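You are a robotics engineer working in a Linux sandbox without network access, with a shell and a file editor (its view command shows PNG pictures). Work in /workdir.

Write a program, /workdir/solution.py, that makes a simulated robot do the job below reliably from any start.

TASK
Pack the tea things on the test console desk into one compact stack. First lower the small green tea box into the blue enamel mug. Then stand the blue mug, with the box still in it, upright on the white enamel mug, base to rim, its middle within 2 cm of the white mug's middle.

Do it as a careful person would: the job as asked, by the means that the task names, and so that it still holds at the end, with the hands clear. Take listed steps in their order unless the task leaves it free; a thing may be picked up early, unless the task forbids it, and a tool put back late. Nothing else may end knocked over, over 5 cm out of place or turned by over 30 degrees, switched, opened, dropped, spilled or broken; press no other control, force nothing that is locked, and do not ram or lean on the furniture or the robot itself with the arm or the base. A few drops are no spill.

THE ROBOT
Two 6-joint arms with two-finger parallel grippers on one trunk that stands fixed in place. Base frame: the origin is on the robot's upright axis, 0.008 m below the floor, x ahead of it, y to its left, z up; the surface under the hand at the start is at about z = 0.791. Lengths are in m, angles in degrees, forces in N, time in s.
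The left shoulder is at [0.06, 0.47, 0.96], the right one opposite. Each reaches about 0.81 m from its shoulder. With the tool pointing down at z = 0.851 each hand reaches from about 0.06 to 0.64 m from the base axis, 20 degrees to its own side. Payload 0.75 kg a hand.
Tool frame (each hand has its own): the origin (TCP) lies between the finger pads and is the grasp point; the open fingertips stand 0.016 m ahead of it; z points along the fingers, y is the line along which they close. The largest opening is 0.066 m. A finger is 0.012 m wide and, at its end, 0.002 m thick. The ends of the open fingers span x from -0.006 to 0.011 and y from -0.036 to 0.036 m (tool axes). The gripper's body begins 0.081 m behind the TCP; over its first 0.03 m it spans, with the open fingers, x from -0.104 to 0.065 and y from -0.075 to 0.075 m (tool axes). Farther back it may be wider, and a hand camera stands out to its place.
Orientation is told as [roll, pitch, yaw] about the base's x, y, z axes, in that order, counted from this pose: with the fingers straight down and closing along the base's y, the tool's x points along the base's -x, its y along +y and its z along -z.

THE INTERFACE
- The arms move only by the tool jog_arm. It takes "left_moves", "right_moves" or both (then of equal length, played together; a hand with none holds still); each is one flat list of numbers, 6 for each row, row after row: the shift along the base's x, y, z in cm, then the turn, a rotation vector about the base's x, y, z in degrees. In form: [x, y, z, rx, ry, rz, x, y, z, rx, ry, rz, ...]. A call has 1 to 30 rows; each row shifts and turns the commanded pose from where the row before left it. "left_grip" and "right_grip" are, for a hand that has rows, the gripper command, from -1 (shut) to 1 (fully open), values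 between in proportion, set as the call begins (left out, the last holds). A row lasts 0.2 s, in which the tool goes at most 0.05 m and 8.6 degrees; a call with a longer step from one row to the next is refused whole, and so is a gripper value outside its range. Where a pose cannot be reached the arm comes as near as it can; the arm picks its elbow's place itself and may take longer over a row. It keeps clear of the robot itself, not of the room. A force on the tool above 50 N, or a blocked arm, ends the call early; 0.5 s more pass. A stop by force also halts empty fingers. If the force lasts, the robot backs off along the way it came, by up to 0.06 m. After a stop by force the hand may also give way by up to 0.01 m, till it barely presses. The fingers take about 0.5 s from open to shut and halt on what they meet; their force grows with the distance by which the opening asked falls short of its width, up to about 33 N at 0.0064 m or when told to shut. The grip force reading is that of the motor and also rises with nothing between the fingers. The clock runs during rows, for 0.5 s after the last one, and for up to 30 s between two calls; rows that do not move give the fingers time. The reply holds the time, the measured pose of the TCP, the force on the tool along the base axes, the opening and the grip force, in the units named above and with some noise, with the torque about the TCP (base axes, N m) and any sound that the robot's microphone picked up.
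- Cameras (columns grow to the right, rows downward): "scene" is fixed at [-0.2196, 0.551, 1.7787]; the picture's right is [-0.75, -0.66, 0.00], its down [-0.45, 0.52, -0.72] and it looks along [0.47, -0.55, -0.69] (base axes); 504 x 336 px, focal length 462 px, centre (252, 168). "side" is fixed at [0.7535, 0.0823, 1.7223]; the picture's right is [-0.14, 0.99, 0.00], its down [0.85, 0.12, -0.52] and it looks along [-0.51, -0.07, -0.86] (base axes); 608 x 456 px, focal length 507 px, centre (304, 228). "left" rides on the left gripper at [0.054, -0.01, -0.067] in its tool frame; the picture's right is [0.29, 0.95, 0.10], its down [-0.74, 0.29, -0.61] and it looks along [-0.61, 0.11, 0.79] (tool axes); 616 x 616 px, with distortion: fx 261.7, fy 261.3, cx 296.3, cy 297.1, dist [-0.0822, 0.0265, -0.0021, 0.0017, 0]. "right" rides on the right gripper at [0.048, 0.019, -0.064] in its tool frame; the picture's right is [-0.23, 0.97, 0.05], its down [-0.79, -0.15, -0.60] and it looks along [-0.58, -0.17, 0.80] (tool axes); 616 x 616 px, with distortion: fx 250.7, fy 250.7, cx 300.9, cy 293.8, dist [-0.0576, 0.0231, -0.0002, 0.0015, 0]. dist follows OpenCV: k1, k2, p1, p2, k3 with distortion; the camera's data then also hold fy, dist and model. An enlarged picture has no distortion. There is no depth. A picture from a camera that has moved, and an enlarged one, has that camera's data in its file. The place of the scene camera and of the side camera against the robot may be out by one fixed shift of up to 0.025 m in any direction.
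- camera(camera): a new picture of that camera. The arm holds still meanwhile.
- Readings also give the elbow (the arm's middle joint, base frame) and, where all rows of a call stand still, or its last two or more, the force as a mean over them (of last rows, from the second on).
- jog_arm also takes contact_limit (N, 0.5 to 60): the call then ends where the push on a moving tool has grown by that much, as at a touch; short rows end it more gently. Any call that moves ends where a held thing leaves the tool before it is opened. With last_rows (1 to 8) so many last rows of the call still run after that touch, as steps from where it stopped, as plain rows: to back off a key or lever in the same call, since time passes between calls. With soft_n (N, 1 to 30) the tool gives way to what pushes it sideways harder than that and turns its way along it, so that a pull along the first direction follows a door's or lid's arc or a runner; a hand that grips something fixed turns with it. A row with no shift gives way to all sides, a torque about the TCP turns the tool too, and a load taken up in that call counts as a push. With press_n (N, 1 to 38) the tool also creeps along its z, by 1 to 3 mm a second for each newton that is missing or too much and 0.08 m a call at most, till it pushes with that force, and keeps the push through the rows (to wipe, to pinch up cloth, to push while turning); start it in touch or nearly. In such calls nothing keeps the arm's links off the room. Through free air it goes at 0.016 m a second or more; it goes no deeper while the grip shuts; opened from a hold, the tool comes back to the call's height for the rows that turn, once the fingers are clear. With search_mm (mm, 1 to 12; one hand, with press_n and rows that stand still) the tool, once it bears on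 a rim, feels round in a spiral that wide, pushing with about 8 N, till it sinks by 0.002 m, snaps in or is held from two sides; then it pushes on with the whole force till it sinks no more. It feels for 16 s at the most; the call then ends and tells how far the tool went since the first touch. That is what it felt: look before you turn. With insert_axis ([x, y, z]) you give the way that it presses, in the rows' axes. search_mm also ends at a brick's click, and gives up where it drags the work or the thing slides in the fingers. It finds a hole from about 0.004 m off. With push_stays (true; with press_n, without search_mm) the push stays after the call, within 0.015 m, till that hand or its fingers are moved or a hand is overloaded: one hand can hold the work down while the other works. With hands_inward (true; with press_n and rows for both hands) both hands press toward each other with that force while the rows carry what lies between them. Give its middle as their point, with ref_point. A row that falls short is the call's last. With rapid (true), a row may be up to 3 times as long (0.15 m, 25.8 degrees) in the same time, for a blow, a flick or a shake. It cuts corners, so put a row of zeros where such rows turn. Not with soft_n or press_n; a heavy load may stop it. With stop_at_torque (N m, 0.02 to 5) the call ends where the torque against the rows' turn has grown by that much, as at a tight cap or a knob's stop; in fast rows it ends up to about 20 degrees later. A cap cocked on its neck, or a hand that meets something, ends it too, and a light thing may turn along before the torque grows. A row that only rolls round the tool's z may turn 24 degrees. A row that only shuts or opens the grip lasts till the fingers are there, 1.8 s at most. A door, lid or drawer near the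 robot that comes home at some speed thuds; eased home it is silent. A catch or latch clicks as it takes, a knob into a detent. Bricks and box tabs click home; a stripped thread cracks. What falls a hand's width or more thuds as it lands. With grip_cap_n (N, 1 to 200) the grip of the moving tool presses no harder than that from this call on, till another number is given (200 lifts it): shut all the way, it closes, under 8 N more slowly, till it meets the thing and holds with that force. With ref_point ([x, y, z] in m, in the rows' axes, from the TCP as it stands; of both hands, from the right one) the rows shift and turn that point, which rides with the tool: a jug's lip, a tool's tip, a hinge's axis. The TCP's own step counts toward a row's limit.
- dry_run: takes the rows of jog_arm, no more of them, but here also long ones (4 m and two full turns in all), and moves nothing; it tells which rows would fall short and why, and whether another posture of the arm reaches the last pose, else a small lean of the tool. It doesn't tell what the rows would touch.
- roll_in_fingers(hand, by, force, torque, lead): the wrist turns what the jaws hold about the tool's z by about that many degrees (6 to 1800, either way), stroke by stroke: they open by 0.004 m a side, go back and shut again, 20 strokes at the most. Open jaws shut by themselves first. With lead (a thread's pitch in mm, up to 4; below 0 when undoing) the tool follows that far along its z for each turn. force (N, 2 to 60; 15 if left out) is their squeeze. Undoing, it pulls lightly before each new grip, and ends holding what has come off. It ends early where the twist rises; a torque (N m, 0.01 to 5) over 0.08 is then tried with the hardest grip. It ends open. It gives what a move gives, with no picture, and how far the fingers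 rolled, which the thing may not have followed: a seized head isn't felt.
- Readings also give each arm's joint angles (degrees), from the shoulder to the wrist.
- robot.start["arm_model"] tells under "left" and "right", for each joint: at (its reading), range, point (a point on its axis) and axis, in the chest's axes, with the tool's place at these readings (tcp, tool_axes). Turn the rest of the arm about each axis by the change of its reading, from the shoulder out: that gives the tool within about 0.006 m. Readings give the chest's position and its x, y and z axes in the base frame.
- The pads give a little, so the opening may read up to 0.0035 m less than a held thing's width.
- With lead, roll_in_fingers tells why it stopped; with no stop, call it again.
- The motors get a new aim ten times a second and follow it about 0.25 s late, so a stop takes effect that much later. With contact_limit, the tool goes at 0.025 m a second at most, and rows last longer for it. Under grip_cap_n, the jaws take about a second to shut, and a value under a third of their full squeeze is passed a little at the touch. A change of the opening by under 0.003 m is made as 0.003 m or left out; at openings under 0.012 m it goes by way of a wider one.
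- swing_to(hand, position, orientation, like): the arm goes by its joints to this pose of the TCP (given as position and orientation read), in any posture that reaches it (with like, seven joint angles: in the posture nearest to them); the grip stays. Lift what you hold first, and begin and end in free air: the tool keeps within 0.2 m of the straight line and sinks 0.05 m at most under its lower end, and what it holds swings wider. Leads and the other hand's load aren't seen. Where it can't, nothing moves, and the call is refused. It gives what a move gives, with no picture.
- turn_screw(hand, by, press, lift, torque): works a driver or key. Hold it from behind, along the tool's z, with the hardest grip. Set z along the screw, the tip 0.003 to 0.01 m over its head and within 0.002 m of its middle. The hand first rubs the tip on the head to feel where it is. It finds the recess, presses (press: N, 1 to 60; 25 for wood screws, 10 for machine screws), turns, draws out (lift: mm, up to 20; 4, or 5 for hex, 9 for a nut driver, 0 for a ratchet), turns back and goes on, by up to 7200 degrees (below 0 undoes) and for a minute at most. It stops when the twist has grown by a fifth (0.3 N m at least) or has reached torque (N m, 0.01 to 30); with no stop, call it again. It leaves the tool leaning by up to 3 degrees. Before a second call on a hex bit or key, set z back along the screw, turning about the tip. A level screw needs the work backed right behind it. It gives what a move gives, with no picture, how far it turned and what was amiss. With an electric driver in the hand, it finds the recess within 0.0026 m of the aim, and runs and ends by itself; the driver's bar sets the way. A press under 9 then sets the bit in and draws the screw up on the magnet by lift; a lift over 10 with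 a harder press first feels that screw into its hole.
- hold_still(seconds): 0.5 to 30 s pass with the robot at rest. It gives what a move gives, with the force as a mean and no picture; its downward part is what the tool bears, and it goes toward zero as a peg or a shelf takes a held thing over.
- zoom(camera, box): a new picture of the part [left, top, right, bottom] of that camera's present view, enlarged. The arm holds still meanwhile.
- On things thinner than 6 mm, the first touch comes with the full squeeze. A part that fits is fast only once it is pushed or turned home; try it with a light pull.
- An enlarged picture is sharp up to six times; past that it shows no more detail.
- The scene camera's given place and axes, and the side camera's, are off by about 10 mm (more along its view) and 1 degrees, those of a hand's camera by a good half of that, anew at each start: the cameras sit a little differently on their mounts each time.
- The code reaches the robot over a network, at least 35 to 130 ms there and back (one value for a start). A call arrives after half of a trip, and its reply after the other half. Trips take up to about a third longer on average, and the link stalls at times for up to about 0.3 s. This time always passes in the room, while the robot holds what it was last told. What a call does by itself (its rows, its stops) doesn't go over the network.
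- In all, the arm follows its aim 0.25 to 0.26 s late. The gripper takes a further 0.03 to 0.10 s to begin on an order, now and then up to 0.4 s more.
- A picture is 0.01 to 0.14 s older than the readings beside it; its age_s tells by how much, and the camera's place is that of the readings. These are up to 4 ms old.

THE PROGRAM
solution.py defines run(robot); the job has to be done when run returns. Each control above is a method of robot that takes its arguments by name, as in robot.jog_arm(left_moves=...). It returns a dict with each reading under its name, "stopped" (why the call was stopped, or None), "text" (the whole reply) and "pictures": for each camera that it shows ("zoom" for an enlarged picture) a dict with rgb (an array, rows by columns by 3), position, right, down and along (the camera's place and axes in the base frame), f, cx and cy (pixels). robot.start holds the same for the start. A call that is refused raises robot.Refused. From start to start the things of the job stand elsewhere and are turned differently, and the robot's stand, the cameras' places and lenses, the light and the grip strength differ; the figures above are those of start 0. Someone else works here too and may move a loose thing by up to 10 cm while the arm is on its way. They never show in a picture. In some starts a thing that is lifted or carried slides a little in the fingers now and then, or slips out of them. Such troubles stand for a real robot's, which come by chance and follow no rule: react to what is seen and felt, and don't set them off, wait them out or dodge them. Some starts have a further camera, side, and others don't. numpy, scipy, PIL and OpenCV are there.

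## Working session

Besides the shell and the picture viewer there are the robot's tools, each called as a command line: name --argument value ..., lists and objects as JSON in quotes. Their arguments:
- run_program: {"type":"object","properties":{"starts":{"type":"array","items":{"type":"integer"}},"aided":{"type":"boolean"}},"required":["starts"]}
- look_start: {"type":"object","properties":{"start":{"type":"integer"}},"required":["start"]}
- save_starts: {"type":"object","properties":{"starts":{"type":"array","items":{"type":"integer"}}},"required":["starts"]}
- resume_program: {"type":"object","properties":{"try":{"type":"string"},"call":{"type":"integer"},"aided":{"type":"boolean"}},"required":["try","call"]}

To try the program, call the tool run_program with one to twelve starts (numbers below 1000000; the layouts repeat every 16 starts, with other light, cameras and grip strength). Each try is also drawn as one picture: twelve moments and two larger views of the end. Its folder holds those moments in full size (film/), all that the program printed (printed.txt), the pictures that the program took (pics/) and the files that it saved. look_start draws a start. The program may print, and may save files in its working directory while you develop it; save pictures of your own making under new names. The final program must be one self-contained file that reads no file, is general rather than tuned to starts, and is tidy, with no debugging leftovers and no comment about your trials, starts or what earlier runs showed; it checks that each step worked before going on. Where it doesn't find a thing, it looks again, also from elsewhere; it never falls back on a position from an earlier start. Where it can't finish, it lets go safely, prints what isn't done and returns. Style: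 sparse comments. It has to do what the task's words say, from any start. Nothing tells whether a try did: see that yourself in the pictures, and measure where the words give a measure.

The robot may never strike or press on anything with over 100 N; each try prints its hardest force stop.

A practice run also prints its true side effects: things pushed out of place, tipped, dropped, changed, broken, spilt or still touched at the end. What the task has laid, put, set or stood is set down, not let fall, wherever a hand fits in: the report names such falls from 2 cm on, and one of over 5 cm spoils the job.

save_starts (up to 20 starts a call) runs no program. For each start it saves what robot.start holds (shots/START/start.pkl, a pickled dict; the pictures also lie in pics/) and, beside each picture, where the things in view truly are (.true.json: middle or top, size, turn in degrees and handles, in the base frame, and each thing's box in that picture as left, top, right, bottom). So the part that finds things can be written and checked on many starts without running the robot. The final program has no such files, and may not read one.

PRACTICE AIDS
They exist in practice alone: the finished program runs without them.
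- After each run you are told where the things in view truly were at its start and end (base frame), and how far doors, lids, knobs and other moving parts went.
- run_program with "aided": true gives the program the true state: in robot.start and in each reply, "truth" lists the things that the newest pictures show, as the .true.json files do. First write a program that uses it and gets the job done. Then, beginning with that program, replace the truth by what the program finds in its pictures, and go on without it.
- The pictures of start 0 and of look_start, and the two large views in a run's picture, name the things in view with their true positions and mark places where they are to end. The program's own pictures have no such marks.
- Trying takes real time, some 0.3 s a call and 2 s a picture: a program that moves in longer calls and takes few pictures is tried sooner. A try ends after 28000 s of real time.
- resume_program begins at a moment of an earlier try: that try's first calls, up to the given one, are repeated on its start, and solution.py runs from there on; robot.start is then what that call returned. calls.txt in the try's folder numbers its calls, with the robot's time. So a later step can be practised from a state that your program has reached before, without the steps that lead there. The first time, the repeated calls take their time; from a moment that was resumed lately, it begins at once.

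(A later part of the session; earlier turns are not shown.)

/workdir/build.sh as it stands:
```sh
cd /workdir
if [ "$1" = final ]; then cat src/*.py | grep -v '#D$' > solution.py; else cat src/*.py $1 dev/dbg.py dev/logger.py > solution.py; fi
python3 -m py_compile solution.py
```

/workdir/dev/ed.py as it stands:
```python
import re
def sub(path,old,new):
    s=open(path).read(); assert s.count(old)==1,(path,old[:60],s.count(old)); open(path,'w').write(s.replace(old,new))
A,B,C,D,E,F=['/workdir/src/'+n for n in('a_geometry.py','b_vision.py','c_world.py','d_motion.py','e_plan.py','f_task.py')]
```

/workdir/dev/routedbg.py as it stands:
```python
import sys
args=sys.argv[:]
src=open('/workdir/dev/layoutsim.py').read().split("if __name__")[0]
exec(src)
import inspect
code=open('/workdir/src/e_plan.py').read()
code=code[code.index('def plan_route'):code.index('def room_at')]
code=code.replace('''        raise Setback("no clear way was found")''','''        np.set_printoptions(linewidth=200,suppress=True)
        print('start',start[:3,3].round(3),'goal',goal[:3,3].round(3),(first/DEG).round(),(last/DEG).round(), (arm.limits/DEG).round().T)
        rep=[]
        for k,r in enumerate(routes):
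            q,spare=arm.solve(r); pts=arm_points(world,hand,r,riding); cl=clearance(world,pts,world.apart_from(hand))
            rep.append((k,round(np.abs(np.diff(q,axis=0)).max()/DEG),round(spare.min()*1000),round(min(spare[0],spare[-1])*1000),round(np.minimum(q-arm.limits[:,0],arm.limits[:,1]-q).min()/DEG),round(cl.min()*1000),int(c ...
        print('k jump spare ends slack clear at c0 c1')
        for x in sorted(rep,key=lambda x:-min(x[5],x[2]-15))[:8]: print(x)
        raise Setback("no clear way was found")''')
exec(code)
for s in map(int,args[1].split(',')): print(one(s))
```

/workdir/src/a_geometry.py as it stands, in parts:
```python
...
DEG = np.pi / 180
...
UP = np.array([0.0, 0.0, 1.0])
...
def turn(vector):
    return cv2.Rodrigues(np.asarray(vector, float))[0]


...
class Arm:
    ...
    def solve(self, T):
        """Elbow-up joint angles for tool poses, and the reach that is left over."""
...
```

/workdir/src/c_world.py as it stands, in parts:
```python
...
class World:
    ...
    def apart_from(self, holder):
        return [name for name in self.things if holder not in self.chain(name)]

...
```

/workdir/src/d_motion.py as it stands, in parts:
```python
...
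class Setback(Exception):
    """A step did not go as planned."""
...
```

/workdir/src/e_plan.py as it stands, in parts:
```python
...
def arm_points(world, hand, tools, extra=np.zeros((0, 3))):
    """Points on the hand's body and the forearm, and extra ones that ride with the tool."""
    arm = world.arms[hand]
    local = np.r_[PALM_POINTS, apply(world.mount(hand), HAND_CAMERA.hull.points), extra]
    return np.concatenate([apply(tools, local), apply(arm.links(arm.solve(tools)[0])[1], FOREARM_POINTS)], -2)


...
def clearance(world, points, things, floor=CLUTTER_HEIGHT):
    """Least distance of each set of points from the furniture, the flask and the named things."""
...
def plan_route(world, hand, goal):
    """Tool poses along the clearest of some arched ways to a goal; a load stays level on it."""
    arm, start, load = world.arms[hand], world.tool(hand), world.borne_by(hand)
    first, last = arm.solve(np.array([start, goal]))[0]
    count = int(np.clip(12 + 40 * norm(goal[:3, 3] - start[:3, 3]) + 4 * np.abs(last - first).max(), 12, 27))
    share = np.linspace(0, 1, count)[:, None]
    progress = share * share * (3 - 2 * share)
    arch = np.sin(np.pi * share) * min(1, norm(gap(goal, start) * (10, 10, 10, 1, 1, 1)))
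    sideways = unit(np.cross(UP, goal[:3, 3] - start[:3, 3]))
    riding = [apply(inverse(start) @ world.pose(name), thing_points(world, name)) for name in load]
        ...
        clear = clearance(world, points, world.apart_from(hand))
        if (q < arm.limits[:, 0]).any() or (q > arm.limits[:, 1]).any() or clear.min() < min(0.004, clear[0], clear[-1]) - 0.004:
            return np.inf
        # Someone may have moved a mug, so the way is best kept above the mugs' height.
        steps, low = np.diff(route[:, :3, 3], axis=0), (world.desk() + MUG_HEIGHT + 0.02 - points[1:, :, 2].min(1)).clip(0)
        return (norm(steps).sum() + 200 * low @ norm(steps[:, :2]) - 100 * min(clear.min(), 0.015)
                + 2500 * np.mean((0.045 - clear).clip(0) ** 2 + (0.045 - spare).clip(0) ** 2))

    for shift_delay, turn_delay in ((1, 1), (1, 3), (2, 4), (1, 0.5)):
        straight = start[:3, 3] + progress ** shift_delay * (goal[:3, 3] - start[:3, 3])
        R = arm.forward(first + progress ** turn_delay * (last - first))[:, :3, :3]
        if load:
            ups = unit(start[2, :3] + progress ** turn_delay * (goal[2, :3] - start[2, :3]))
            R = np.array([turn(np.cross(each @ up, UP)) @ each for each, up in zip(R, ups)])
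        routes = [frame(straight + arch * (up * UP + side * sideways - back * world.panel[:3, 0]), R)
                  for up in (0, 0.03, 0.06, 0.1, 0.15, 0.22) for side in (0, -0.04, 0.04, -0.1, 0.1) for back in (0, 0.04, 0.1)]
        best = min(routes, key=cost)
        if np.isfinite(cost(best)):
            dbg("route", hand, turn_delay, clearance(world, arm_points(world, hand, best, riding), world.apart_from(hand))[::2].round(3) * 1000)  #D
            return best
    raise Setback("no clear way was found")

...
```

```bash
cd /workdir && python3 - <<'EOF'
s=open('dev/routedbg.py').read()
i=s.index("code=code.replace("); j=s.index("exec(code)")
s=s[:i]+'''code=code.replace("""    raise Setback("no clear way was found")""","""        print('start',start[:3,3].round(3),'goal',goal[:3,3].round(3),(first/DEG).round(),(last/DEG).round())
        rep=[]
        for k,r in enumerate(routes):
            q,spare=arm.solve(r); pts=arm_points(world,hand,r,riding); cl=clearance(world,pts,world.apart_from(hand))
            rep.append((k,round(np.abs(np.diff(q,axis=0)).max()/DEG),round(spare.min()*1000),round(min(spare[0],spare[-1])*1000),round(np.minimum(q-arm.limits[:,0],arm.limits[:,1]-q).min()/DEG),round(cl.min()*1000),int(cl.argmin()),round(cl[0]*1000),round(cl[-1]*1000)))
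        print('k jump spare ends slack clear at c0 c1')
        for x in sorted(rep,key=lambda x:-min(x[5],x[2]-15))[:4]: print(x)
    raise Setback("no clear way was found")""")
'''+s[j:]
open('dev/routedbg.py','w').write(s)
EOF
OMP_NUM_THREADS=1 python3 dev/routedbg.py 299; cat src/c_world.py
```

```text
start [0.58 0.06 0.81] goal [ 0.45 -0.06  0.89] [ -34.   53.   66.  -33.   25. -128.] [-61.  48.  58.  38.  47. 118.]
k jump spare ends slack clear at c0 c1
(9, 23, -32, 50, -4, -22, 7, 8, 46)
(24, 22, -36, 50, -1, -17, 7, 8, 46)
(10, 28, -37, 50, -3, 8, 0, 8, 46)
(39, 22, -41, 50, 1, -13, 7, 8, 46)
start [0.58 0.06 0.81] goal [ 0.45 -0.06  0.89] [ -34.   53.   66.  -33.   25. -128.] [-61.  48.  58.  38.  47. 118.]
k jump spare ends slack clear at c0 c1
(9, 42, -59, 50, -2, -22, 9, 8, 46)
(24, 40, -63, 50, 0, -17, 10, 8, 46)
(10, 42, -66, 50, -1, -20, 8, 8, 46)
(39, 37, -67, 50, 1, -16, 6, 8, 46)
start [0.58 0.06 0.81] goal [ 0.45 -0.06  0.89] [ -34.   53.   66.  -33.   25. -128.] [-61.  48.  58.  38.  47. 118.]
k jump spare ends slack clear at c0 c1
(9, 45, -66, 50, -3, -23, 7, 8, 46)
(24, 43, -69, 50, -1, -23, 7, 8, 46)
(10, 46, -71, 50, -2, -21, 14, 8, 46)
(39, 41, -72, 50, 1, -21, 7, 8, 46)
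start [0.58 0.06 0.81] goal [ 0.45 -0.06  0.89] [ -34.   53.   66.  -33.   25. -128.] [-61.  48.  58.  38.  47. 118.]
k jump spare ends slack clear at c0 c1
(9, 28, -52, 50, -8, -46, 3, 8, 46)
(10, 30, -52, 50, -8, -32, 3, 8, 46)
(11, 24, -54, 50, -6, -10, 3, 8, 46)
(25, 30, -54, 50, -6, -29, 3, 8, 46)
(999, '299 s0.90 d0.53 box [ -97 -419] y159 fl [ 29 271] [box 24.3l t42 w52]ac FAIL box no clear way')
# ---------------------------------------------------------------- the estimate of the scene

PLAY = np.array([0.0007] * 3 + [0.25 * DEG] * 3)
FLASK = post(FLASK_RADIUS, FLASK_HEIGHT)


class World:
    """Kalman filter over the things' poses and size and the errors of the cameras and arms."""

    def __init__(self, start):
        self.reading = start
        self.arms = {hand: Arm(hand, start) for hand in HANDS}
        self.mounts = {hand: inverse(read_pose(start, hand)) @ View(hand, start["pictures"][hand]).given for hand in HANDS}
        self.slots, self.things, self.flasks, self.panel = {}, {}, [], None
        self.x, self.P = np.zeros(0), np.zeros((0, 0))
        self.renew("desk", [0.07, 0.006, 0.025])
        for camera in start["pictures"]:
            self.renew(camera, spread(0.005, 0.005, 0.6, 0.6) if camera in HANDS else spread(0.018, 0.018, 1.0, 1.0))
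        for hand in HANDS:
            self.renew(hand + " joints", np.array([1.4, 0.9, 0.9, 3.0, 3.0, 3.0, 0.4, 0.7]) * DEG)
            self.renew(hand + " play", PLAY)

    def renew(self, key, sigma):
        if key not in self.slots:
            self.slots[key] = np.arange(len(sigma)) + len(self.x)
            self.x, self.P = np.pad(self.x, (0, len(sigma))), np.pad(self.P, (0, len(sigma)))
        slot = self.slots[key]
        self.x[slot] = self.P[slot] = self.P[:, slot] = 0
        self.loosen(key, sigma)

    def loosen(self, key, sigma):
        self.P[self.slots[key], self.slots[key]] += np.square(sigma)

    def value(self, key):
        return self.x[self.slots[key]]

    def put(self, name, pose, sigma, holder="desk"):
        self.things[name] = holder, inverse(self.base(holder)) @ pose
        self.renew(name, sigma)

    def size(self, name="mug"):
        return 0.96 + self.x[0] + self.x[1] * (name == "box")

    def desk(self):
        return DESK_HEIGHT * self.size() + self.x[2]

    def joint_error(self, hand, q):
        error = self.value(hand + " joints")
        return error[:6] + (0, error[6] * np.sin(q[1]), 0, 0, error[7] * np.sin(q[1] + q[2] + q[4]), 0)

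    def tool(self, hand, read=None):
        """Where the tool truly is."""
        read = read_pose(self.reading, hand) if read is None else read
        arm = self.arms[hand]
        q = arm.solve(read)[0]
        true, model = arm.forward(np.array([q + self.joint_error(hand, q), q]))
        return nudge(true @ inverse(model) @ read, self.value(hand + " play"))

    def base(self, holder):
        if holder == "desk":
            return frame(self.desk() * UP)
        return self.tool(holder) if holder in HANDS else self.pose(holder)

    def chain(self, name):
        """The thing and, in turn, whatever bears it."""
        return [name] + (self.chain(self.things[name][0]) if name in self.things else [])

    def borne_by(self, holder):
        return [name for name in self.things if holder in self.chain(name)]

    def apart_from(self, holder):
        return [name for name in self.things if holder not in self.chain(name)]

    def forget(self, name):
        for each in self.borne_by(name):
            del self.things[each]

    def pose(self, name):
        if name not in self.things:
            raise Setback(f"the {LABELS[name]} is not where it was expected")
        holder, anchor = self.things[name]
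        return self.base(holder) @ nudge(anchor, self.value(name))

    def mount(self, hand):
        return nudge(self.mounts[hand], self.value(hand))

    def camera(self, view):
        if view.camera not in HANDS:
            return nudge(view.given, self.value(view.camera))
        return self.tool(view.camera, view.given @ inverse(self.mounts[view.camera])) @ self.mount(view.camera)

    def opening(self, hand):
        return self.reading[hand + "_gripper_width"]

    def expect(self, view, name):
        """A thing's pose in the camera's axes, and its size."""
        if name == "fingers":
            return inverse(self.mount(view.camera)), self.opening(view.camera)
        return inverse(self.camera(view)) @ self.pose(name), self.size(name)

    def linearise(self, view, name, function):
        keys = [view.camera]
        if name != "fingers":
            *things, holder = self.chain(name)
            hands = {view.camera, holder}.intersection(HANDS)
            keys += ["desk"] + things + [hand + part for hand in hands for part in (" joints", " play")]
        value, slopes = function(*self.expect(view, name)), np.zeros((6, len(self.x)))
        for i in np.concatenate([self.slots[key] for key in keys]):
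            self.x[i] += 1e-6
            slopes[:, i] = (function(*self.expect(view, name)) - value) / 1e-6
            self.x[i] -= 1e-6
        return value, slopes

    def robot_solids(self, hand):
        tool, arm = self.tool(hand), self.arms[hand]
        upper, fore, _ = arm.links(arm.solve(tool)[0])
        return hand_solids(tool, self.opening(hand)) + [(upper, LINK), (fore, LINK)]

    def hider(self, view, name, margin=0.0015):
        """A test of which points, in the camera's axes, lie behind something other than the thing."""
        camera, size = self.camera(view), self.size()
        others = {other: self.pose(other) for other in self.things if other != name}
        solids = [(np.eye(4), STAND)] + [(frame(foot), FLASK) for foot in self.flasks]
        if name != "fingers":
            solids += self.robot_solids("left") + self.robot_solids("right")
            solids += [(self.tool(hand) @ self.mount(hand), HAND_CAMERA) for hand in HANDS if hand != view.camera]
        if "box" in others:
            solids.append((others.pop("box"), block(-BOX_HALF * size, BOX_HALF * size)))
        solids = [(inverse(pose) @ camera, solid) for pose, solid in solids]
        mugs = [inverse(pose) @ camera for pose in others.values()]

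        def hidden(points):
            out = np.zeros(len(points), bool)
            for T, solid in solids:
                out |= solid.blocks(T[:3, 3], apply(T, points), margin)
            for T in mugs:
                eye, rays = T[:3, 3], apply(T, points) - T[:3, 3]
                a, b = norm(rays[:, :2]) ** 2 + 1e-12, rays[:, :2] @ eye[:2]
                for radius in (WALL_OUTER * size - 0.001, RIM_RADIUS * size + 0.002):
                    root = b * b - a * (eye[:2] @ eye[:2] - radius ** 2)
                    for sign in (-1, 1):
                        share = (-b + sign * np.sqrt(np.abs(root))) / a
                        z = eye[2] + share * rays[:, 2]
                        out |= (root > 0) & (share > 0) & (share < 1) & (z > 0.004) & (z < MUG_HEIGHT * size + 0.003)
            return out

        return hidden

    def sight(self, view, name):
        pose, size = self.expect(view, name)
        _, slopes = self.linearise(view, name, lambda T, s: gap(frame(T[:3, 3] * size / s, T[:3, :3]), pose))
        covariance = slopes @ self.P @ slopes.T + np.diag(spread(0.001, 0.001, 0.5, 0.5) ** 2)
        hidden, fits = self.hider(view, name), []
        while len(fits) < 5 and not any(fit.quality > 0.75 for fit in fits):
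            fits.append(Sighting(view, name, pose, size, covariance, hidden, len(fits)))
        return max(fits, key=lambda fit: fit.quality)

    def absorb(self, sightings):
        """Update the estimate; returns the sightings that agree with it."""
        sightings = [s for s in sightings if s.good]
        before, root = self.x.copy(), np.linalg.cholesky(self.P)
        while sightings:
            z = np.zeros(len(before))
            for _ in range(3):
                misfits, slopes = map(np.concatenate, zip(*[self.linearise(s.view, s.name, s.misfit) for s in sightings]))
                A = slopes @ root
                target, weights = A @ z - misfits, np.ones(len(misfits))
                for _ in range(8):
                    information = A.T @ (A * weights[:, None]) + np.eye(len(z))
                    z = np.linalg.solve(information, A.T @ (weights * target))
                    errors = ((A @ z - target).reshape(-1, 6) ** 2).sum(1)
                    weights = np.repeat(0.6 / (1 + errors / 15), 6)
                step = before + root @ z - self.x
                self.x += step
                if np.abs(step).max() < 0.01:
                    break
            if errors.max() < 200:
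                half = root @ np.linalg.cholesky(inverse(information))
                self.P = half @ half.T
                break
            del sightings[errors.argmax()]
            self.x = before.copy()
        return sightings

    def observe(self, views, names):
        """Fit the things near where they are expected; returns those that are not there."""
        def found(name, among):
            expected = sum(s.expected for s in sightings if s.name == name and s.expected > 24)
            return (1 + sum(s.matched for s in among if s.name == name and s.good)) / (1 + expected)

        sightings = [self.sight(view, name) for view in views for name in names]
        held = self.absorb([s for s in sightings if found(s.name, sightings) > 0.3])
        seen = {s.name for s in held}
        held += self.absorb([self.sight(s.view, s.name) for s in sightings if s not in held and s.name in seen])
        dbg_sightings(self, sightings, held)  #D
        return [name for name in names if found(name, held) < 0.45 and sum(s.name == name for s in held) < 2]


# ---------------------------------------------------------------- finding things afresh

def wall_colour(sighting):
    """Which mug a rim belongs to, or None where too little of its outside shows."""
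    view, pose, size = sighting.view, sighting.pose, sighting.size
    wall = np.concatenate([ring(WALL_OUTER * size, z * size, 36) for z in (0.02, 0.035, 0.05)])
    facing = (unit(wall * (1, 1, 0)) * unit(inverse(pose)[:3, 3] - wall)).sum(1) > 0.2
    pixels = view.pixels(apply(pose, wall[facing]))
    pixels = pixels[view.shows(pixels)]
    if len(pixels) < 8:
        return None
    if view.sample("blue", pixels).mean() > 0.55:
        return "blue"
    plain = (view.sample("grey", pixels) > 0.55) & (view.sample("blue", pixels) < 0.4)
    return "white" if plain.mean() > 0.6 else None


def rim_sightings(world, view, on_desk):
    """All mug rims in a picture, each with the place of that mug's foot."""
    camera, size = world.camera(view), world.size()
    eye, level, top = camera[:3, 3], world.desk() + RIM_LEVEL * size, RIM_LEVEL * size * UP
    hidden = world.hider(view, "mug")
    for centre in dark_rings(view, camera, level, size):
        guess = inverse(camera) @ frame(centre - top)
        sighting = Sighting(view, "mug", guess, size, turning_about(top, guess, 0.002, 0.03, 2.5 if on_desk else 6), hidden)
        if sighting.good and sighting.matched > 35:
            ray = point(camera @ sighting.pose, top) - eye
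            growth = eye[2] / (level - ray[2])
            if not on_desk:
                yield sighting, eye + ray - top
            elif abs(growth - 1) < 0.18:
                yield sighting, np.r_[(eye + growth * ray)[:2], world.desk()]


def find_mug(world, views, name, on_desk):
    rims = [(s, foot, wall_colour(s)) for view in views for s, foot in rim_sightings(world, view, on_desk)]

    def group(place):
        return [s for s, foot, colour in rims if norm(foot - place) < 0.06 and colour in (name, None)]

    taken = [world.pose(other)[:3, 3] for other in world.things if other != "box"]
    places = [foot for _, foot, colour in rims if colour == name and all(norm(foot - each) > 0.05 for each in taken)]
    if places:
        place = max(places, key=lambda each: sum(s.matched * s.share ** 2 for s in group(each)))
        world.put(name, frame(place), spread(0.04, 0.0002, 0.1, 0.1) if on_desk else spread(0.04, 0.03, 10, 0.1))
        for sighting in group(place):
            sighting.name = name
        if not world.absorb(group(place)):
            world.forget(name)


def colour_votes(world, views, channel, heights, combine=np.mean, erosion=1):
    """The places of the desk over which two or more cameras agree best that a colour stands."""
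    grid, layers = desk_grid(0.004) + world.desk() * UP, []
    for height in heights:
        pixels = [view.pixels(apply(inverse(world.camera(view)), grid + height * UP)) for view in views]
        votes = np.array([cv2.erode(view.sample(channel, p) * view.shows(p), np.ones((erosion, erosion)))
                          for view, p in zip(views, pixels)])
        layers.append(cv2.GaussianBlur(votes.sum(0) - 0.8 * votes.max(0), (0, 0), 3))
    return [(grid[i, j], value) for i, j, value in summits(combine(layers, axis=0), 18, 3)]


class Blob:
    """Lays a convex body over a colour in several pictures at once."""

    def __init__(self, world, views, vertices, worth):
        self.vertices, self.cameras = vertices, [(view, inverse(world.camera(view))) for view in views]
        for view in views:
            view.channels["area"] = np.cumsum(worth(view.channels), 1, np.float32)

    def uncovered(self, pose):
        total = 0
        for view, camera in self.cameras:
            T = camera @ pose
            pixels = view.pixels(apply(T, along_edges(*silhouette(self.vertices, inverse(T)[:3, 3]), 0.003)[0]))
            pixels = pixels.clip(0, (view.width - 1, view.height - 1))
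            rise = (np.roll(pixels[:, 1], -1) - np.roll(pixels[:, 1], 1)) / 2
            total -= view.sample("area", pixels) @ rise * abs(T[2, 3]) ** 3 / norm(T[:3, 3]) / view.focal[0] ** 2
        return 1e4 * total

    def improve(self, pose, axes):
        basis = np.diag([0.008] * 3 + [12 * DEG] * 3)[axes]
        best = minimize(lambda d: self.uncovered(nudge(pose, d @ basis)), np.zeros(len(axes)), method="Nelder-Mead",
                        options={"initial_simplex": np.eye(len(axes) + 1)[:, 1:], "xatol": 0.1, "fatol": 0.2})
        return nudge(pose, best.x @ basis)


def find_box(world, views):
    def worth(colours):
        may_hide = np.maximum(colours["blue"], colours["dark"] > 0.5)
        return colours["carton"] - (1 - colours["carton"]) * (1 - 0.7 * may_hide)

    size = world.size("box")
    blob = Blob(world, views, BOX_VERTICES * size, worth)
    feet = [foot for foot, votes in colour_votes(world, views, "green", (0.012, 0.03, 0.05, 0.07)) if votes > 0.08]
    if "blue" in world.things:
        floor = point(world.pose("blue"), MUG_FLOOR * UP)
        feet = [floor if norm(foot - floor) < WALL_INNER else foot for foot in feet] + [floor]
    for foot in feet:
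        poses = []
        for face in (np.eye(3), about(0, np.pi / 2), about(1, np.pi / 2)):
            centre = foot + np.abs(face[2]) @ BOX_HALF * size * UP
            turned = sorted(frame(centre, about(2, np.arange(8) * np.pi / 8) @ face), key=blob.uncovered)
            poses += [blob.improve(pose, [0, 1, 5]) for pose in turned[:2]]
        for sigma in (spread(0.004, 0.001, 0.3, 5), spread(0.004, 0.004, 5, 5)):
            world.put("box", min(poses, key=blob.uncovered), sigma)
            sightings = [world.sight(view, "box") for view in views]
            if sum(s.matched for s in sightings if s.good) > 0.6 * sum(s.expected for s in sightings) and world.absorb(sightings):
                return
            poses = [blob.improve(pose, list(range(6))) for pose in poses]
        world.forget("box")


def find_handle(world, views, name):
    """Turn a mug's model to where the pictures show its handle."""
    pose, size = world.pose(name), world.size()
    yaws = np.arange(120) * 3 * DEG
    points = apply(pose @ frame(R=about(2, yaws)), along_edges(HANDLE[:-1], HANDLE[1:], 0.003)[0] * size)
    score = np.zeros(len(yaws))
    for view in views:
        local = apply(inverse(world.camera(view)), points)
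        pixels = view.pixels(local)
        seen = view.shows(pixels) & ~world.hider(view, "handle")(local.reshape(-1, 3)).reshape(len(yaws), -1)
        along = np.gradient(pixels, axis=1)
        pitch = 0.001 * view.focal[0] / np.abs(local[..., 2:])
        ticks = pixels[:, :, None] + np.arange(-9, 10)[:, None] * (unit(along)[..., ::-1] * (1, -1) * pitch)[:, :, None]
        values = gaussian_filter1d(view.sample("r", ticks), 0.8, axis=1)
        edges = np.clip(np.abs(values[..., 2:] - values[..., :-2]) / 0.07 - 0.2, 0, 1)
        colour = view.sample("blue", pixels) if name == "blue" else view.sample("grey", pixels) > 0.5
        weights = seen * norm(along / pitch) / 3
        score += (weights * (colour * edges[..., :8].max(-1) * edges[..., 9:].max(-1) - 0.35)).mean(1)
    score = gaussian_filter1d(score, 1.5, mode="wrap")
    holder, anchor = world.things[name]
    world.things[name] = holder, anchor @ frame(R=about(2, yaws[score.argmax()]))
    dbg("handle", name, round(score.max(), 2), round(np.roll(score, -score.argmax())[10:-10].max(), 2))  #D


def cluttered(world, views, points):
    """For which points the desk under them shows as anything but plain."""
    below, votes = points.reshape(-1, 3) * (1, 1, 0) + world.desk() * UP, 0
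    for view in views:
        local = apply(inverse(world.camera(view)), below)
        pixels = view.pixels(local)
        seen = view.shows(pixels) & ~world.hider(view, "desk", margin=0.006)(local)
        marked = np.max([view.sample(channel, pixels) for channel in ("dark", "carton", "blue", "tea")], axis=0) > 0.6
        votes += seen * (2 * marked - 1)
    return votes.reshape(points.shape[:-1]) > 0


def find_flasks(world, views):
    """Glass hardly shows, so a flask is found by the tea in it."""
    votes = colour_votes(world, views, "tea", (0.015, 0.035, 0.055), np.min, erosion=5)
    tea = np.r_[ring(0.028, 0.005, 16), ring(0.028, 0.075, 16)] * world.size()
    blob = Blob(world, views, tea, lambda colours: colours["tea"] - 0.2)
    world.flasks = [blob.improve(frame(foot), [0, 1])[:3, 3] for foot, value in votes if value > max(0.15, 0.55 * votes[0][1])]
    dbg("flask", np.array(world.flasks) * 1000, [round(float(v), 2) for f, v in votes])  #D


def past_fingers(world, view):
    """Mask of the part of a picture that the camera's own fingers leave free."""
    mask = np.ones((view.height, view.width), np.float32)
    if view.camera in HANDS:
        for pose, solid in hand_solids(*world.expect(view, "fingers"))[:4]:
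            pixels = view.pixels(apply(pose, solid.points(0.001)))
            if view.shows(pixels).any():
                cv2.fillConvexPoly(mask, cv2.convexHull(pixels[view.shows(pixels)].astype(np.int32)), 0)
    return mask


def find_panel(world, views):
    """The console's leaning back panel, as the plane behind the things on which upright edges agree best."""
    places = np.array([world.pose(name)[:3, 3] for name in world.things])
    middle = np.r_[places[:, :2].mean(0), world.desk()]
    cameras = [inverse(world.camera(view)) for view in views]
    grid = np.stack(np.meshgrid(0.0, np.arange(-0.55, 0.55, 0.01), np.arange(0.11, 0.56, 0.014), indexing="ij"), -1)[0]
    for view, camera in zip(views, cameras):
        blur = 0.005 * view.focal[0] / norm(point(camera, middle))
        view.channels.update(soft=cv2.GaussianBlur(view.channels["b"], (0, 0), blur), free=past_fingers(world, view))

    def plane(yaw, behind):
        normal = about(2, yaw)[:, 0]
        return frame(middle + normal * (behind + ((places - middle) @ normal).max()), about(2, yaw) @ about(1, PANEL_LEAN))

    def discord(guess):
        details, others, panel = [], -1, plane(*guess)
        for view, camera in zip(views, cameras):
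            pixels = view.pixels(apply(camera @ panel, grid))
            values, in_front = view.sample("soft", pixels), np.clip(-inverse(camera @ panel)[0, 3] / 0.2, 0, 1)
            weight = in_front * cv2.erode(view.sample("free", pixels) * view.shows(pixels), np.ones((7, 3)))
            details.append(weight * np.tanh((values - cv2.blur(values, (1, 7))) / 0.05))
            others += weight
        return np.sum(np.square(details) * (1 + 0.25 * others.clip(0))) - np.sum(sum(details) ** 2)

    guesses = np.stack(np.meshgrid(np.arange(-68, 69, 3) * DEG, np.arange(0.02, 0.3, 0.008), indexing="ij"), -1)
    simplex = np.array([[0, 0], [2 * DEG, 0], [0, 0.005]])
    fits = [minimize(discord, guesses[i, j], method="Nelder-Mead", options={"initial_simplex": guesses[i, j] + simplex, "maxfev": 30})
            for i, j, _ in summits(-np.apply_along_axis(discord, -1, guesses), 3, 5)]
    best = min(fits, key=lambda fit: fit.fun)
    world.panel = plane(*best.x)
    dbg("panel", round(best.x[0] / DEG, 1), round(world.panel[:3, 3] @ about(2, best.x[0])[:, 0], 3), round(best.fun), round(min([f.fun for f in fits if norm((f.x - best.x) * (0.2, 1)) > 0.025] + [0]) / best.fun, 2))  #D
```

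```bash
cd /workdir && cat src/b_vision.py; cat dev/scen_move.py; cat dev/scen_drop.py; cat dev/dbg.py
```

```text
# ---------------------------------------------------------------- pictures

class View:
    """One picture with its lens and the colour channels that the outlines are sought in."""

    def __init__(self, camera, picture):
        self.camera = camera
        axes = np.stack([picture["right"], picture["down"], picture["along"]], 1)
        self.given = frame(picture["position"], Rotation.from_matrix(axes).as_matrix())
        self.focal = np.array([picture["f"], picture.get("fy", picture["f"])])
        self.centre = np.array([picture["cx"], picture["cy"]]) - 0.5
        self.dist = picture.get("dist")
        self.height, self.width = picture["rgb"].shape[:2]
        rgb = cv2.GaussianBlur(np.asarray(picture["rgb"], np.float32), (0, 0), 0.6)
        few = rgb[::4, ::4].reshape(-1, 3)
        plain = few[(np.ptp(few, axis=1) < 0.25 * few.max(1)) & (few.mean(1) > 80)]
        rgb /= np.percentile(plain, 60, axis=0).astype(np.float32) if len(plain) > 50 else 128
        r, g, b = np.moveaxis(rgb, 2, 0).copy()
        grey = (r + g + b) / 3
        level = grey + 0.12

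        def ramp(value, low, high):
            return np.clip((value - low) / (high - low), 0, 1)

        self.channels = {
            "r": r, "b": b, "grey": grey,
            "dark": ramp(-grey, -0.9, -0.1),
            "carton": ramp(((r + g) / 2 - b) / level, 0.12, 0.42),
            "green": ramp((g - b) / level, 0.22, 0.36) * ramp((g - r) / level, -0.08, -0.02),
            "blue": ramp((b - r) / level, 0.08, 0.36),
            "bluish": ramp((b - r) / level, -0.04, 0.3),
            "tea": ramp((r - np.maximum(g, b)) / level, 0.08, 0.22),
        }

    def pixels(self, points):
        """Pixels of points given in the camera's axes; those behind it land far outside."""
        depth = points[..., 2]
        x, y = (np.where(depth > 0.005, points[..., i] / np.maximum(depth, 0.005), 9).clip(-9, 9) for i in (0, 1))
        if self.dist is not None:
            k1, k2, p1, p2, k3 = self.dist
            r2 = np.minimum(x * x + y * y, 5)
            bend = 1 + r2 * (k1 + r2 * (k2 + r2 * k3))
            x, y = (x * bend + 2 * p1 * x * y + p2 * (r2 + 2 * x * x),
                    y * bend + 2 * p2 * x * y + p1 * (r2 + 2 * y * y))
        return np.stack([x, y], -1) * self.focal + self.centre

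    def shows(self, pixels):
        return ((pixels >= 2) & (pixels <= (self.width - 3, self.height - 3))).all(-1)

    def sample(self, channel, pixels):
        flat = pixels.reshape(-1, 2).astype(np.float32)
        padded = np.pad(flat, ((0, 1024 - len(flat) % 1024), (0, 0))).reshape(-1, 1024, 2)
        values = cv2.remap(self.channels[channel], padded, None, cv2.INTER_LINEAR, borderMode=cv2.BORDER_REPLICATE)
        return values.ravel()[:len(flat)].reshape(pixels.shape[:-1])


def along_edges(starts, ends, step):
    counts = np.maximum(norm(ends - starts) // step, 1).astype(int)
    share = np.concatenate([(np.arange(n) + 0.5) / n for n in counts])[:, None]
    starts, ends = np.repeat(starts, counts, 0), np.repeat(ends, counts, 0)
    return starts + share * (ends - starts), unit(ends - starts)


def silhouette(vertices, eye):
    """Edges round a convex body, running clockwise in the picture of an eye."""
    ahead = unit(vertices.mean(0) - eye)
    right = unit(np.cross((0.3, 0.5, 0.81), ahead))
    rays = vertices - eye
    flat = np.stack([rays @ right, rays @ np.cross(ahead, right)], 1) / np.maximum(rays @ ahead, 1e-3)[:, None]
    hull = vertices[cv2.convexHull((1000 * flat).astype(np.float32), returnPoints=False)[:, 0]]
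    return hull, np.roll(hull, -1, 0)


BOX_VERTICES = np.concatenate([corners(-half, half) for half in BOX_HALF - 0.003 * (1 - np.eye(3))])
MUG_VERTICES = np.concatenate([ring(radius, z, 48) for radius, z in (
    (WALL_OUTER - 0.007, 0), (WALL_OUTER - 0.002, 0.003), (WALL_OUTER, 0.009), (WALL_OUTER, MUG_HEIGHT))])


def outline(name, eye, size):
    """Pieces (points, tangents, channel, is a dark line) of a thing's outline as an eye sees it.

    For the fingers, the size is their opening.
    """
    if name == "fingers":
        starts = np.array([FINGER_KNEE[1], FINGER_TIP[1], FINGER_TIP[2]]) + (0, size / 2, 0)
        ends = np.array([FINGER_TIP[1], FINGER_TIP[0], FINGER_KNEE[2]]) + (0, size / 2, 0)
        return [(*along_edges(np.r_[starts, ends * (1, -1, 1)], np.r_[ends, starts * (1, -1, 1)], 0.002), "dark", False)]
    if name == "box":
        return [(*along_edges(*silhouette(BOX_VERTICES * size, eye), 0.003), "carton", False)]
    rim = ring(RIM_RADIUS * size, RIM_LEVEL * size, 90)
    pieces = [(rim, unit(np.cross(UP, rim)), {"blue": "b", "white": "r"}.get(name, "grey"), True)]
    if name == "blue":
        points, tangents = along_edges(*silhouette(MUG_VERTICES * size, eye), 0.005)
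        crossing = points + (eye - points) * ((rim[0, 2] - points[:, 2]) / (eye[2] - points[:, 2]))[:, None]
        clear = (norm(crossing[:, :2]) > (RIM_RADIUS + 0.005) * size) & (points[:, 2] < rim[0, 2] - 0.01)
        pieces.append((points[clear], tangents[clear], "bluish", False))
    return pieces


class Edges:
    """Edge strength along the normals of an outline, and how the outline moves with the pose."""

    def __init__(self, view, name, pose, size, hidden, reach):
        self.reach = reach
        parts = []
        for local, tangents, channel, is_line in outline(name, inverse(pose)[:3, 3], size):
            points = apply(pose, local)
            pixels = view.pixels(points)
            seen = view.shows(pixels) & ~hidden(points)
            points, pixels, tangents = points[seen], pixels[seen], tangents[seen] @ pose[:3, :3].T
            motion = (view.pixels(points[:, None] + 1e-5 * np.eye(3)) - pixels[:, None]) / 1e-5
            along = unit(np.einsum("ni,nij->nj", tangents, motion))
            normals = along[:, ::-1] * (1, -1)
            shift = np.einsum("nij,nj->ni", motion, normals)
            step = np.maximum(0.5, 0.0003 * norm(shift))[:, None]

            def profile(at):
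                ticks = (at + np.arange(-reach - 2, reach + 3) * step)[..., None] * normals[:, None]
                return sum(view.sample(channel, (pixels + k * step * along)[:, None] + ticks) for k in (-2, 0, 2)) / 3

            if is_line:
                half = np.maximum(1.1, RIM_WIDTH * size * norm(shift) / 2)[:, None]
                inner, outer = profile(-half), profile(half)
                drop, rise = (inner[:, :-4] - inner[:, 4:]).clip(0), (outer[:, 4:] - outer[:, :-4]).clip(0)
                bead = (inner[:, 4:] + outer[:, :-4] + profile(0)[:, 2:-2]) / 3
                dark = np.clip(3.5 * (1 - bead / np.maximum(inner[:, :-4], outer[:, 4:]).clip(0.1)), 0, 1)
                # The far side of a rim shows best by its inner edge, the near side by its outer edge.
                facing = -(unit(local[seen] * (1, 1, 0)) @ pose[:3, :3].T * unit(points)).sum(1)
                near = np.clip(facing / 0.3, 0, 1)[:, None]
                strength = dark * (np.sqrt(drop * rise) + np.minimum(0.1, near * rise + (1 - near) * 0.6 * drop)) / 0.08
            else:
                values = profile(0)
                strength = (values[:, :-4] - values[:, 4:]).clip(0) / 0.15
            parts.append((strength, np.c_[shift, np.cross(points - pose[:3, 3], shift)] / step,
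                          np.full(len(step), is_line), pixels))
        self.strength, self.slopes, self.is_line, self.pixels = map(np.concatenate, zip(*parts))

    def search(self, root, widths, random):
        """The nudge, out of those that are likely, that lays most of the outline on edges."""
        best = np.zeros(6)
        response = self.strength ** 2 / (self.strength ** 2 + 1.5)
        rows = np.arange(len(response))
        for width in widths:
            trials = best + width * random.normal(size=(900, 6)) @ root.T
            trials[0] = best
            blur = max(1.0, 0.2 * width * np.median(norm(self.slopes @ root)))
            soft = gaussian_filter1d(maximum_filter1d(response, int(blur) * 2 + 1), blur)
            soft[:, [0, -1]] = 0
            at = np.rint(trials @ self.slopes.T + self.reach).astype(int).clip(0, 2 * self.reach)
            best = trials[np.argsort(soft[rows, at].sum(1))[-3:]].mean(0)
        return best

    def peaks(self):
        ticks = np.arange(-self.reach, self.reach + 1)
        at = (self.strength * np.exp(-0.5 * (ticks / self.reach) ** 2))[:, 1:-1].argmax(1) + 1
        before, top, after = (self.strength[np.arange(len(at)), at + k] for k in (-1, 0, 1))
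        fine = np.clip(0.5 * (after - before) / np.maximum(2 * top - before - after, 1e-6), -1, 1)
        return ticks[at] + fine, top


def turning_about(centre, pose, across, depth, tilt):
    """Covariance of a pose in a camera's axes that is unsure about a centre; depth is a share."""
    ray = point(pose, centre)
    covariance, lever = np.diag(spread(across, across, tilt, tilt) ** 2), np.eye(6)
    covariance[:3, :3] += np.outer(ray, ray) * depth ** 2
    lever[:3, 3:] = np.cross(np.eye(3), pose[:3, 3] - ray).T
    return lever @ covariance @ lever.T


class Sighting:
    """A thing's pose in a camera's axes, fitted near a guess, and how firmly the picture holds it."""

    def __init__(self, view, name, guess, size, covariance, hidden, seed=0):
        self.view, self.name, self.size, self.pose = view, name, size, guess
        self.expected = self.matched = self.quality = 0
        root = np.linalg.cholesky(covariance)
        random = np.random.default_rng(seed)
        for reach, widths in ((70, (1.4, 0.7, 0.35)), (30, (0.5, 0.25, 0.12, 0.06))):
            edges = Edges(view, name, self.pose, size, hidden, reach)
            self.expected = max(self.expected, len(edges.slopes))
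            if len(edges.slopes) < 14:
                return
            self.pose = nudge(self.pose, edges.search(root, widths, random))
        prior = np.zeros((7, 7))
        prior[:6, :6], prior[6, 6] = 0.5 * inverse(root), 1.0
        for reach in (10, 7, 5, 5):
            edges = Edges(view, name, self.pose, size, hidden, reach)
            offsets, strength = edges.peaks()
            strong = strength > 1
            if strong.sum() < 14:
                return
            # The last column lets colour edges lie a little outside or inside the true outline.
            slopes = np.c_[edges.slopes, ~edges.is_line]
            away, step = np.r_[gap(self.pose, guess), 0], np.zeros(7)
            for tolerance in (reach, 4, 2.5, 2.5):
                closeness = strong * np.clip(1 - ((offsets - slopes @ step) / tolerance) ** 2, 0, 1)
                weights = closeness * 1.6 * np.sqrt(min(1, 14 / strong.sum()))
                step = np.linalg.lstsq(np.r_[slopes * weights[:, None], prior],
                                       np.r_[offsets * weights, -prior @ away], rcond=None)[0]
            self.pose = nudge(self.pose, step[:6])
        self.expected, self.matched = len(offsets), int((closeness > 0.35).sum())
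        self.quality = np.mean(closeness * np.minimum(strength / 3, 1)) - 0.004 * norm(prior @ away) ** 2
        rows = np.c_[slopes[:, 6], slopes[:, :6], slopes[:, :6] @ step[:6] - offsets] * weights[:, None]
        reduced = np.linalg.qr(np.r_[rows, np.eye(8)[:1]], mode="r")[1:7, 1:]
        centre = RIM_LEVEL * size * UP * (name not in ("box", "fingers"))
        model_error = reduced[:, :6] @ turning_about(centre, self.pose, 0.0003, 0.005, 0.6) @ reduced[:, :6].T
        reduced = np.linalg.solve(np.linalg.cholesky(np.eye(6) + model_error), reduced)
        self.weight, self.offset = reduced[:, :6], reduced[:, 6]

    @property
    def share(self):
        return self.matched / max(self.expected, 1)

    @property
    def good(self):
        return self.matched >= 18 and self.share >= 0.55 + 5 / self.matched

    def misfit(self, pose, size):
        return self.weight @ gap(frame(pose[:3, 3] * self.size / size, pose[:3, :3]), self.pose) + self.offset


def desk_grid(step):
    return np.stack(np.meshgrid(np.arange(0.1, 0.85, step), np.arange(-0.6, 0.6, step), 0.0, indexing="ij"), -1)[:, :, 0]


def summits(score, apart, count):
    score = score.copy()
    for _ in range(count):
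        i, j = np.unravel_index(score.argmax(), score.shape)
        yield i, j, score[i, j]
        score[max(i - apart, 0):i + apart + 1, max(j - apart, 0):j + apart + 1] = -np.inf


def dark_rings(view, camera, level, size):
    """Places of level dark rings, as a rim of the given size would have to lie to look so."""
    step, pad = 0.002, 34
    grid = desk_grid(step) + level * UP
    pixels = view.pixels(apply(inverse(camera), grid))
    flat = np.pad(view.sample("grey", pixels) * view.shows(pixels), pad + 3)
    rows, cols = grid.shape[:2]

    def cut(image, margin, di, dj, border):
        return image[margin + di:margin + di + rows + 2 * border, margin + dj:margin + dj + cols + 2 * border]

    directions = ring(1, 0, 32)[:, :2]
    lines = []
    for di, dj in np.rint(2.6 * directions[:16]).astype(int):
        depth = np.minimum(cut(flat, 3, di, dj, pad), cut(flat, 3, -di, -dj, pad)) - cut(flat, 3, 0, 0, pad)
        lines.append(cv2.dilate(np.clip(depth / 0.15 - 0.1, 0, 1), np.ones((3, 3))))
    lines = [line - 0.5 * cv2.blur(line, (15, 15)) for line in lines]
    radii = RIM_RADIUS * size * np.linspace(0.78, 1.28, 12)
    scores = np.array([sum(cut(lines[k % 16], pad, di, dj, 0) for k, (di, dj) in
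                           enumerate(np.rint(radius / step * directions).astype(int))) / 32 for radius in radii])
    eye = camera[:3, 3]
    return [eye + (grid[i, j] - eye) * RIM_RADIUS * size / radii[scores[:, i, j].argmax()]
            for i, j, score in summits(scores.max(0), 12, 5) if score > 0.25]




# ======== development only: no side camera, and beliefs shifted as if things had been moved
_plain=run
def run(robot):
    robot.start={**robot.start,'pictures':{c:p for c,p in robot.start['pictures'].items() if c!='side'}}
    rng=np.random.default_rng(int(abs(robot.start['pictures']['scene']['position'][0])*1e6))
    todo=[('move','box','box'),('sits_well','box','blue'),('move','blue','blue'),('sits_well','blue','white')]
    def hook(method):
        old=getattr(Job,method)
        def new(self,*a):
            name=a[0] if method=='move' else a[1]
            for t in todo:
                if t[:2]==(method,name):
                    todo.remove(t); w=self.world; h,A=w.things[t[2]]
                    for _ in range(50):
                        d=np.r_[unit(rng.normal(size=2))*rng.uniform(0.01,0.1),0,0,0,rng.uniform(-.6,.6)]
                        if clearance(w,apply(nudge(w.pose(t[2]),d),thing_points(w,t[2])),w.apart_from(t[2]),-1)>0.03: break
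                    w.things[t[2]]=h,nudge(A,d); dbg('SHIFT',t,d*MM); break
            return old(self,*a)
        setattr(Job,method,new)
    hook('move'); hook('sits_well')
    _plain(robot)


# ======== development only: let go on the way, to practise finding and retaking what has fallen
_plain=run
def run(robot):
    rng=np.random.default_rng(int(abs(robot.start['pictures']['scene']['position'][0])*1e6))
    todo=list(DROPS); old=Job.travel
    def travel(self,hand,goal):
        w=self.world; load=[n for n in w.things if w.things[n][0]==hand]
        if not load or load[0] not in todo: return old(self,hand,goal)
        todo.remove(load[0]); route=plan_route(w,hand,goal); self.stand_by(OTHER[hand],route)
        k=int(len(route)*rng.uniform(*DROPS[load[0]])); dbg('DROP',load,k,len(route))
        self.follow(hand,self.joints_for(hand,route[1:k]))
        if load[0]=='box':
            T=w.tool(hand); self.jog(hand,[self.command[hand]@frame(R=about(int(rng.integers(2)),rng.choice([-1,1])*38*DEG))])
        dbg_state(self)
        self.grip(hand,w.opening(hand)+0.02); self.grip(hand,0); raise Setback('let go on purpose')
    Job.travel=travel
    _plain(robot)
DROPS={'box':(0.12,0.3)}
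def dbg_sightings(world,S,held):
    H={(s.view.camera,s.name):s for s in held}
    dbg('  see',' | '.join(n+': '+' '.join(f"{s.view.camera[:2]}{H.get((s.view.camera,n),s).matched}/{H.get((s.view.camera,n),s).expected}{'' if (s.view.camera,n) in H else 'x'}" for s in S if s.name==n) for n in dict.fromkeys(s.name for s in S)))
def dbg_state(job):
    w=job.world
    dbg('  #%d'%(job.robot.k if 'k' in job.robot.__dict__ else len(job.robot.log)-1),' '.join('%s %s y%.0f t%.1f'%(n,np.round(point(w.pose(n),np.array([HANDLE_OFFSET,0,MUG_HEIGHT/2])*w.size()*(n!='box'))*1000,1),yaw_of(w.pose(n))/DEG,tilt_of(w.pose(n))/DEG) for n in sorted(w.things)),'s%.3f'%w.size())
```

```bash
cd /workdir && cat > /tmp/e2.py <<'EOF'
exec(open('/workdir/dev/ed.py').read())
sub(E,"for shift_delay, turn_delay in ((1, 1), (1, 3), (2, 4), (1, 0.5)):","for shift_delay, turn_delay, levelling in ((1, 1, 1), (1, 3, 1), (2, 4, 1), (1, 0.5, 1), (1, 1, 0.4)):")
sub(E,"turn(np.cross(each @ up, UP)) @ each","turn(levelling * np.cross(each @ up, UP)) @ each")
sub(E,"a load stays level on it.","a load stays level if the arm allows.")
EOF
python3 /tmp/e2.py && OMP_NUM_THREADS=1 python3 dev/layoutsim.py 299,49 && ./build.sh dev/scen_move.py && ls runs | tail -3
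```

```text
[0 1 0 0 1 0 0]
299 s0.90 d0.53 box [ -97 -419] y159 fl [ 29 271] [box 24.3l t42 w52]ac [blue 7.7r t36 w4]ac
49 s1.00 d0.63 box [-81 201] y20 fl [-106   25] [box 10.1l t7 w37]ac [blue 3.3r t27 w4]ac
013_start23
013_start25
013_start27
```

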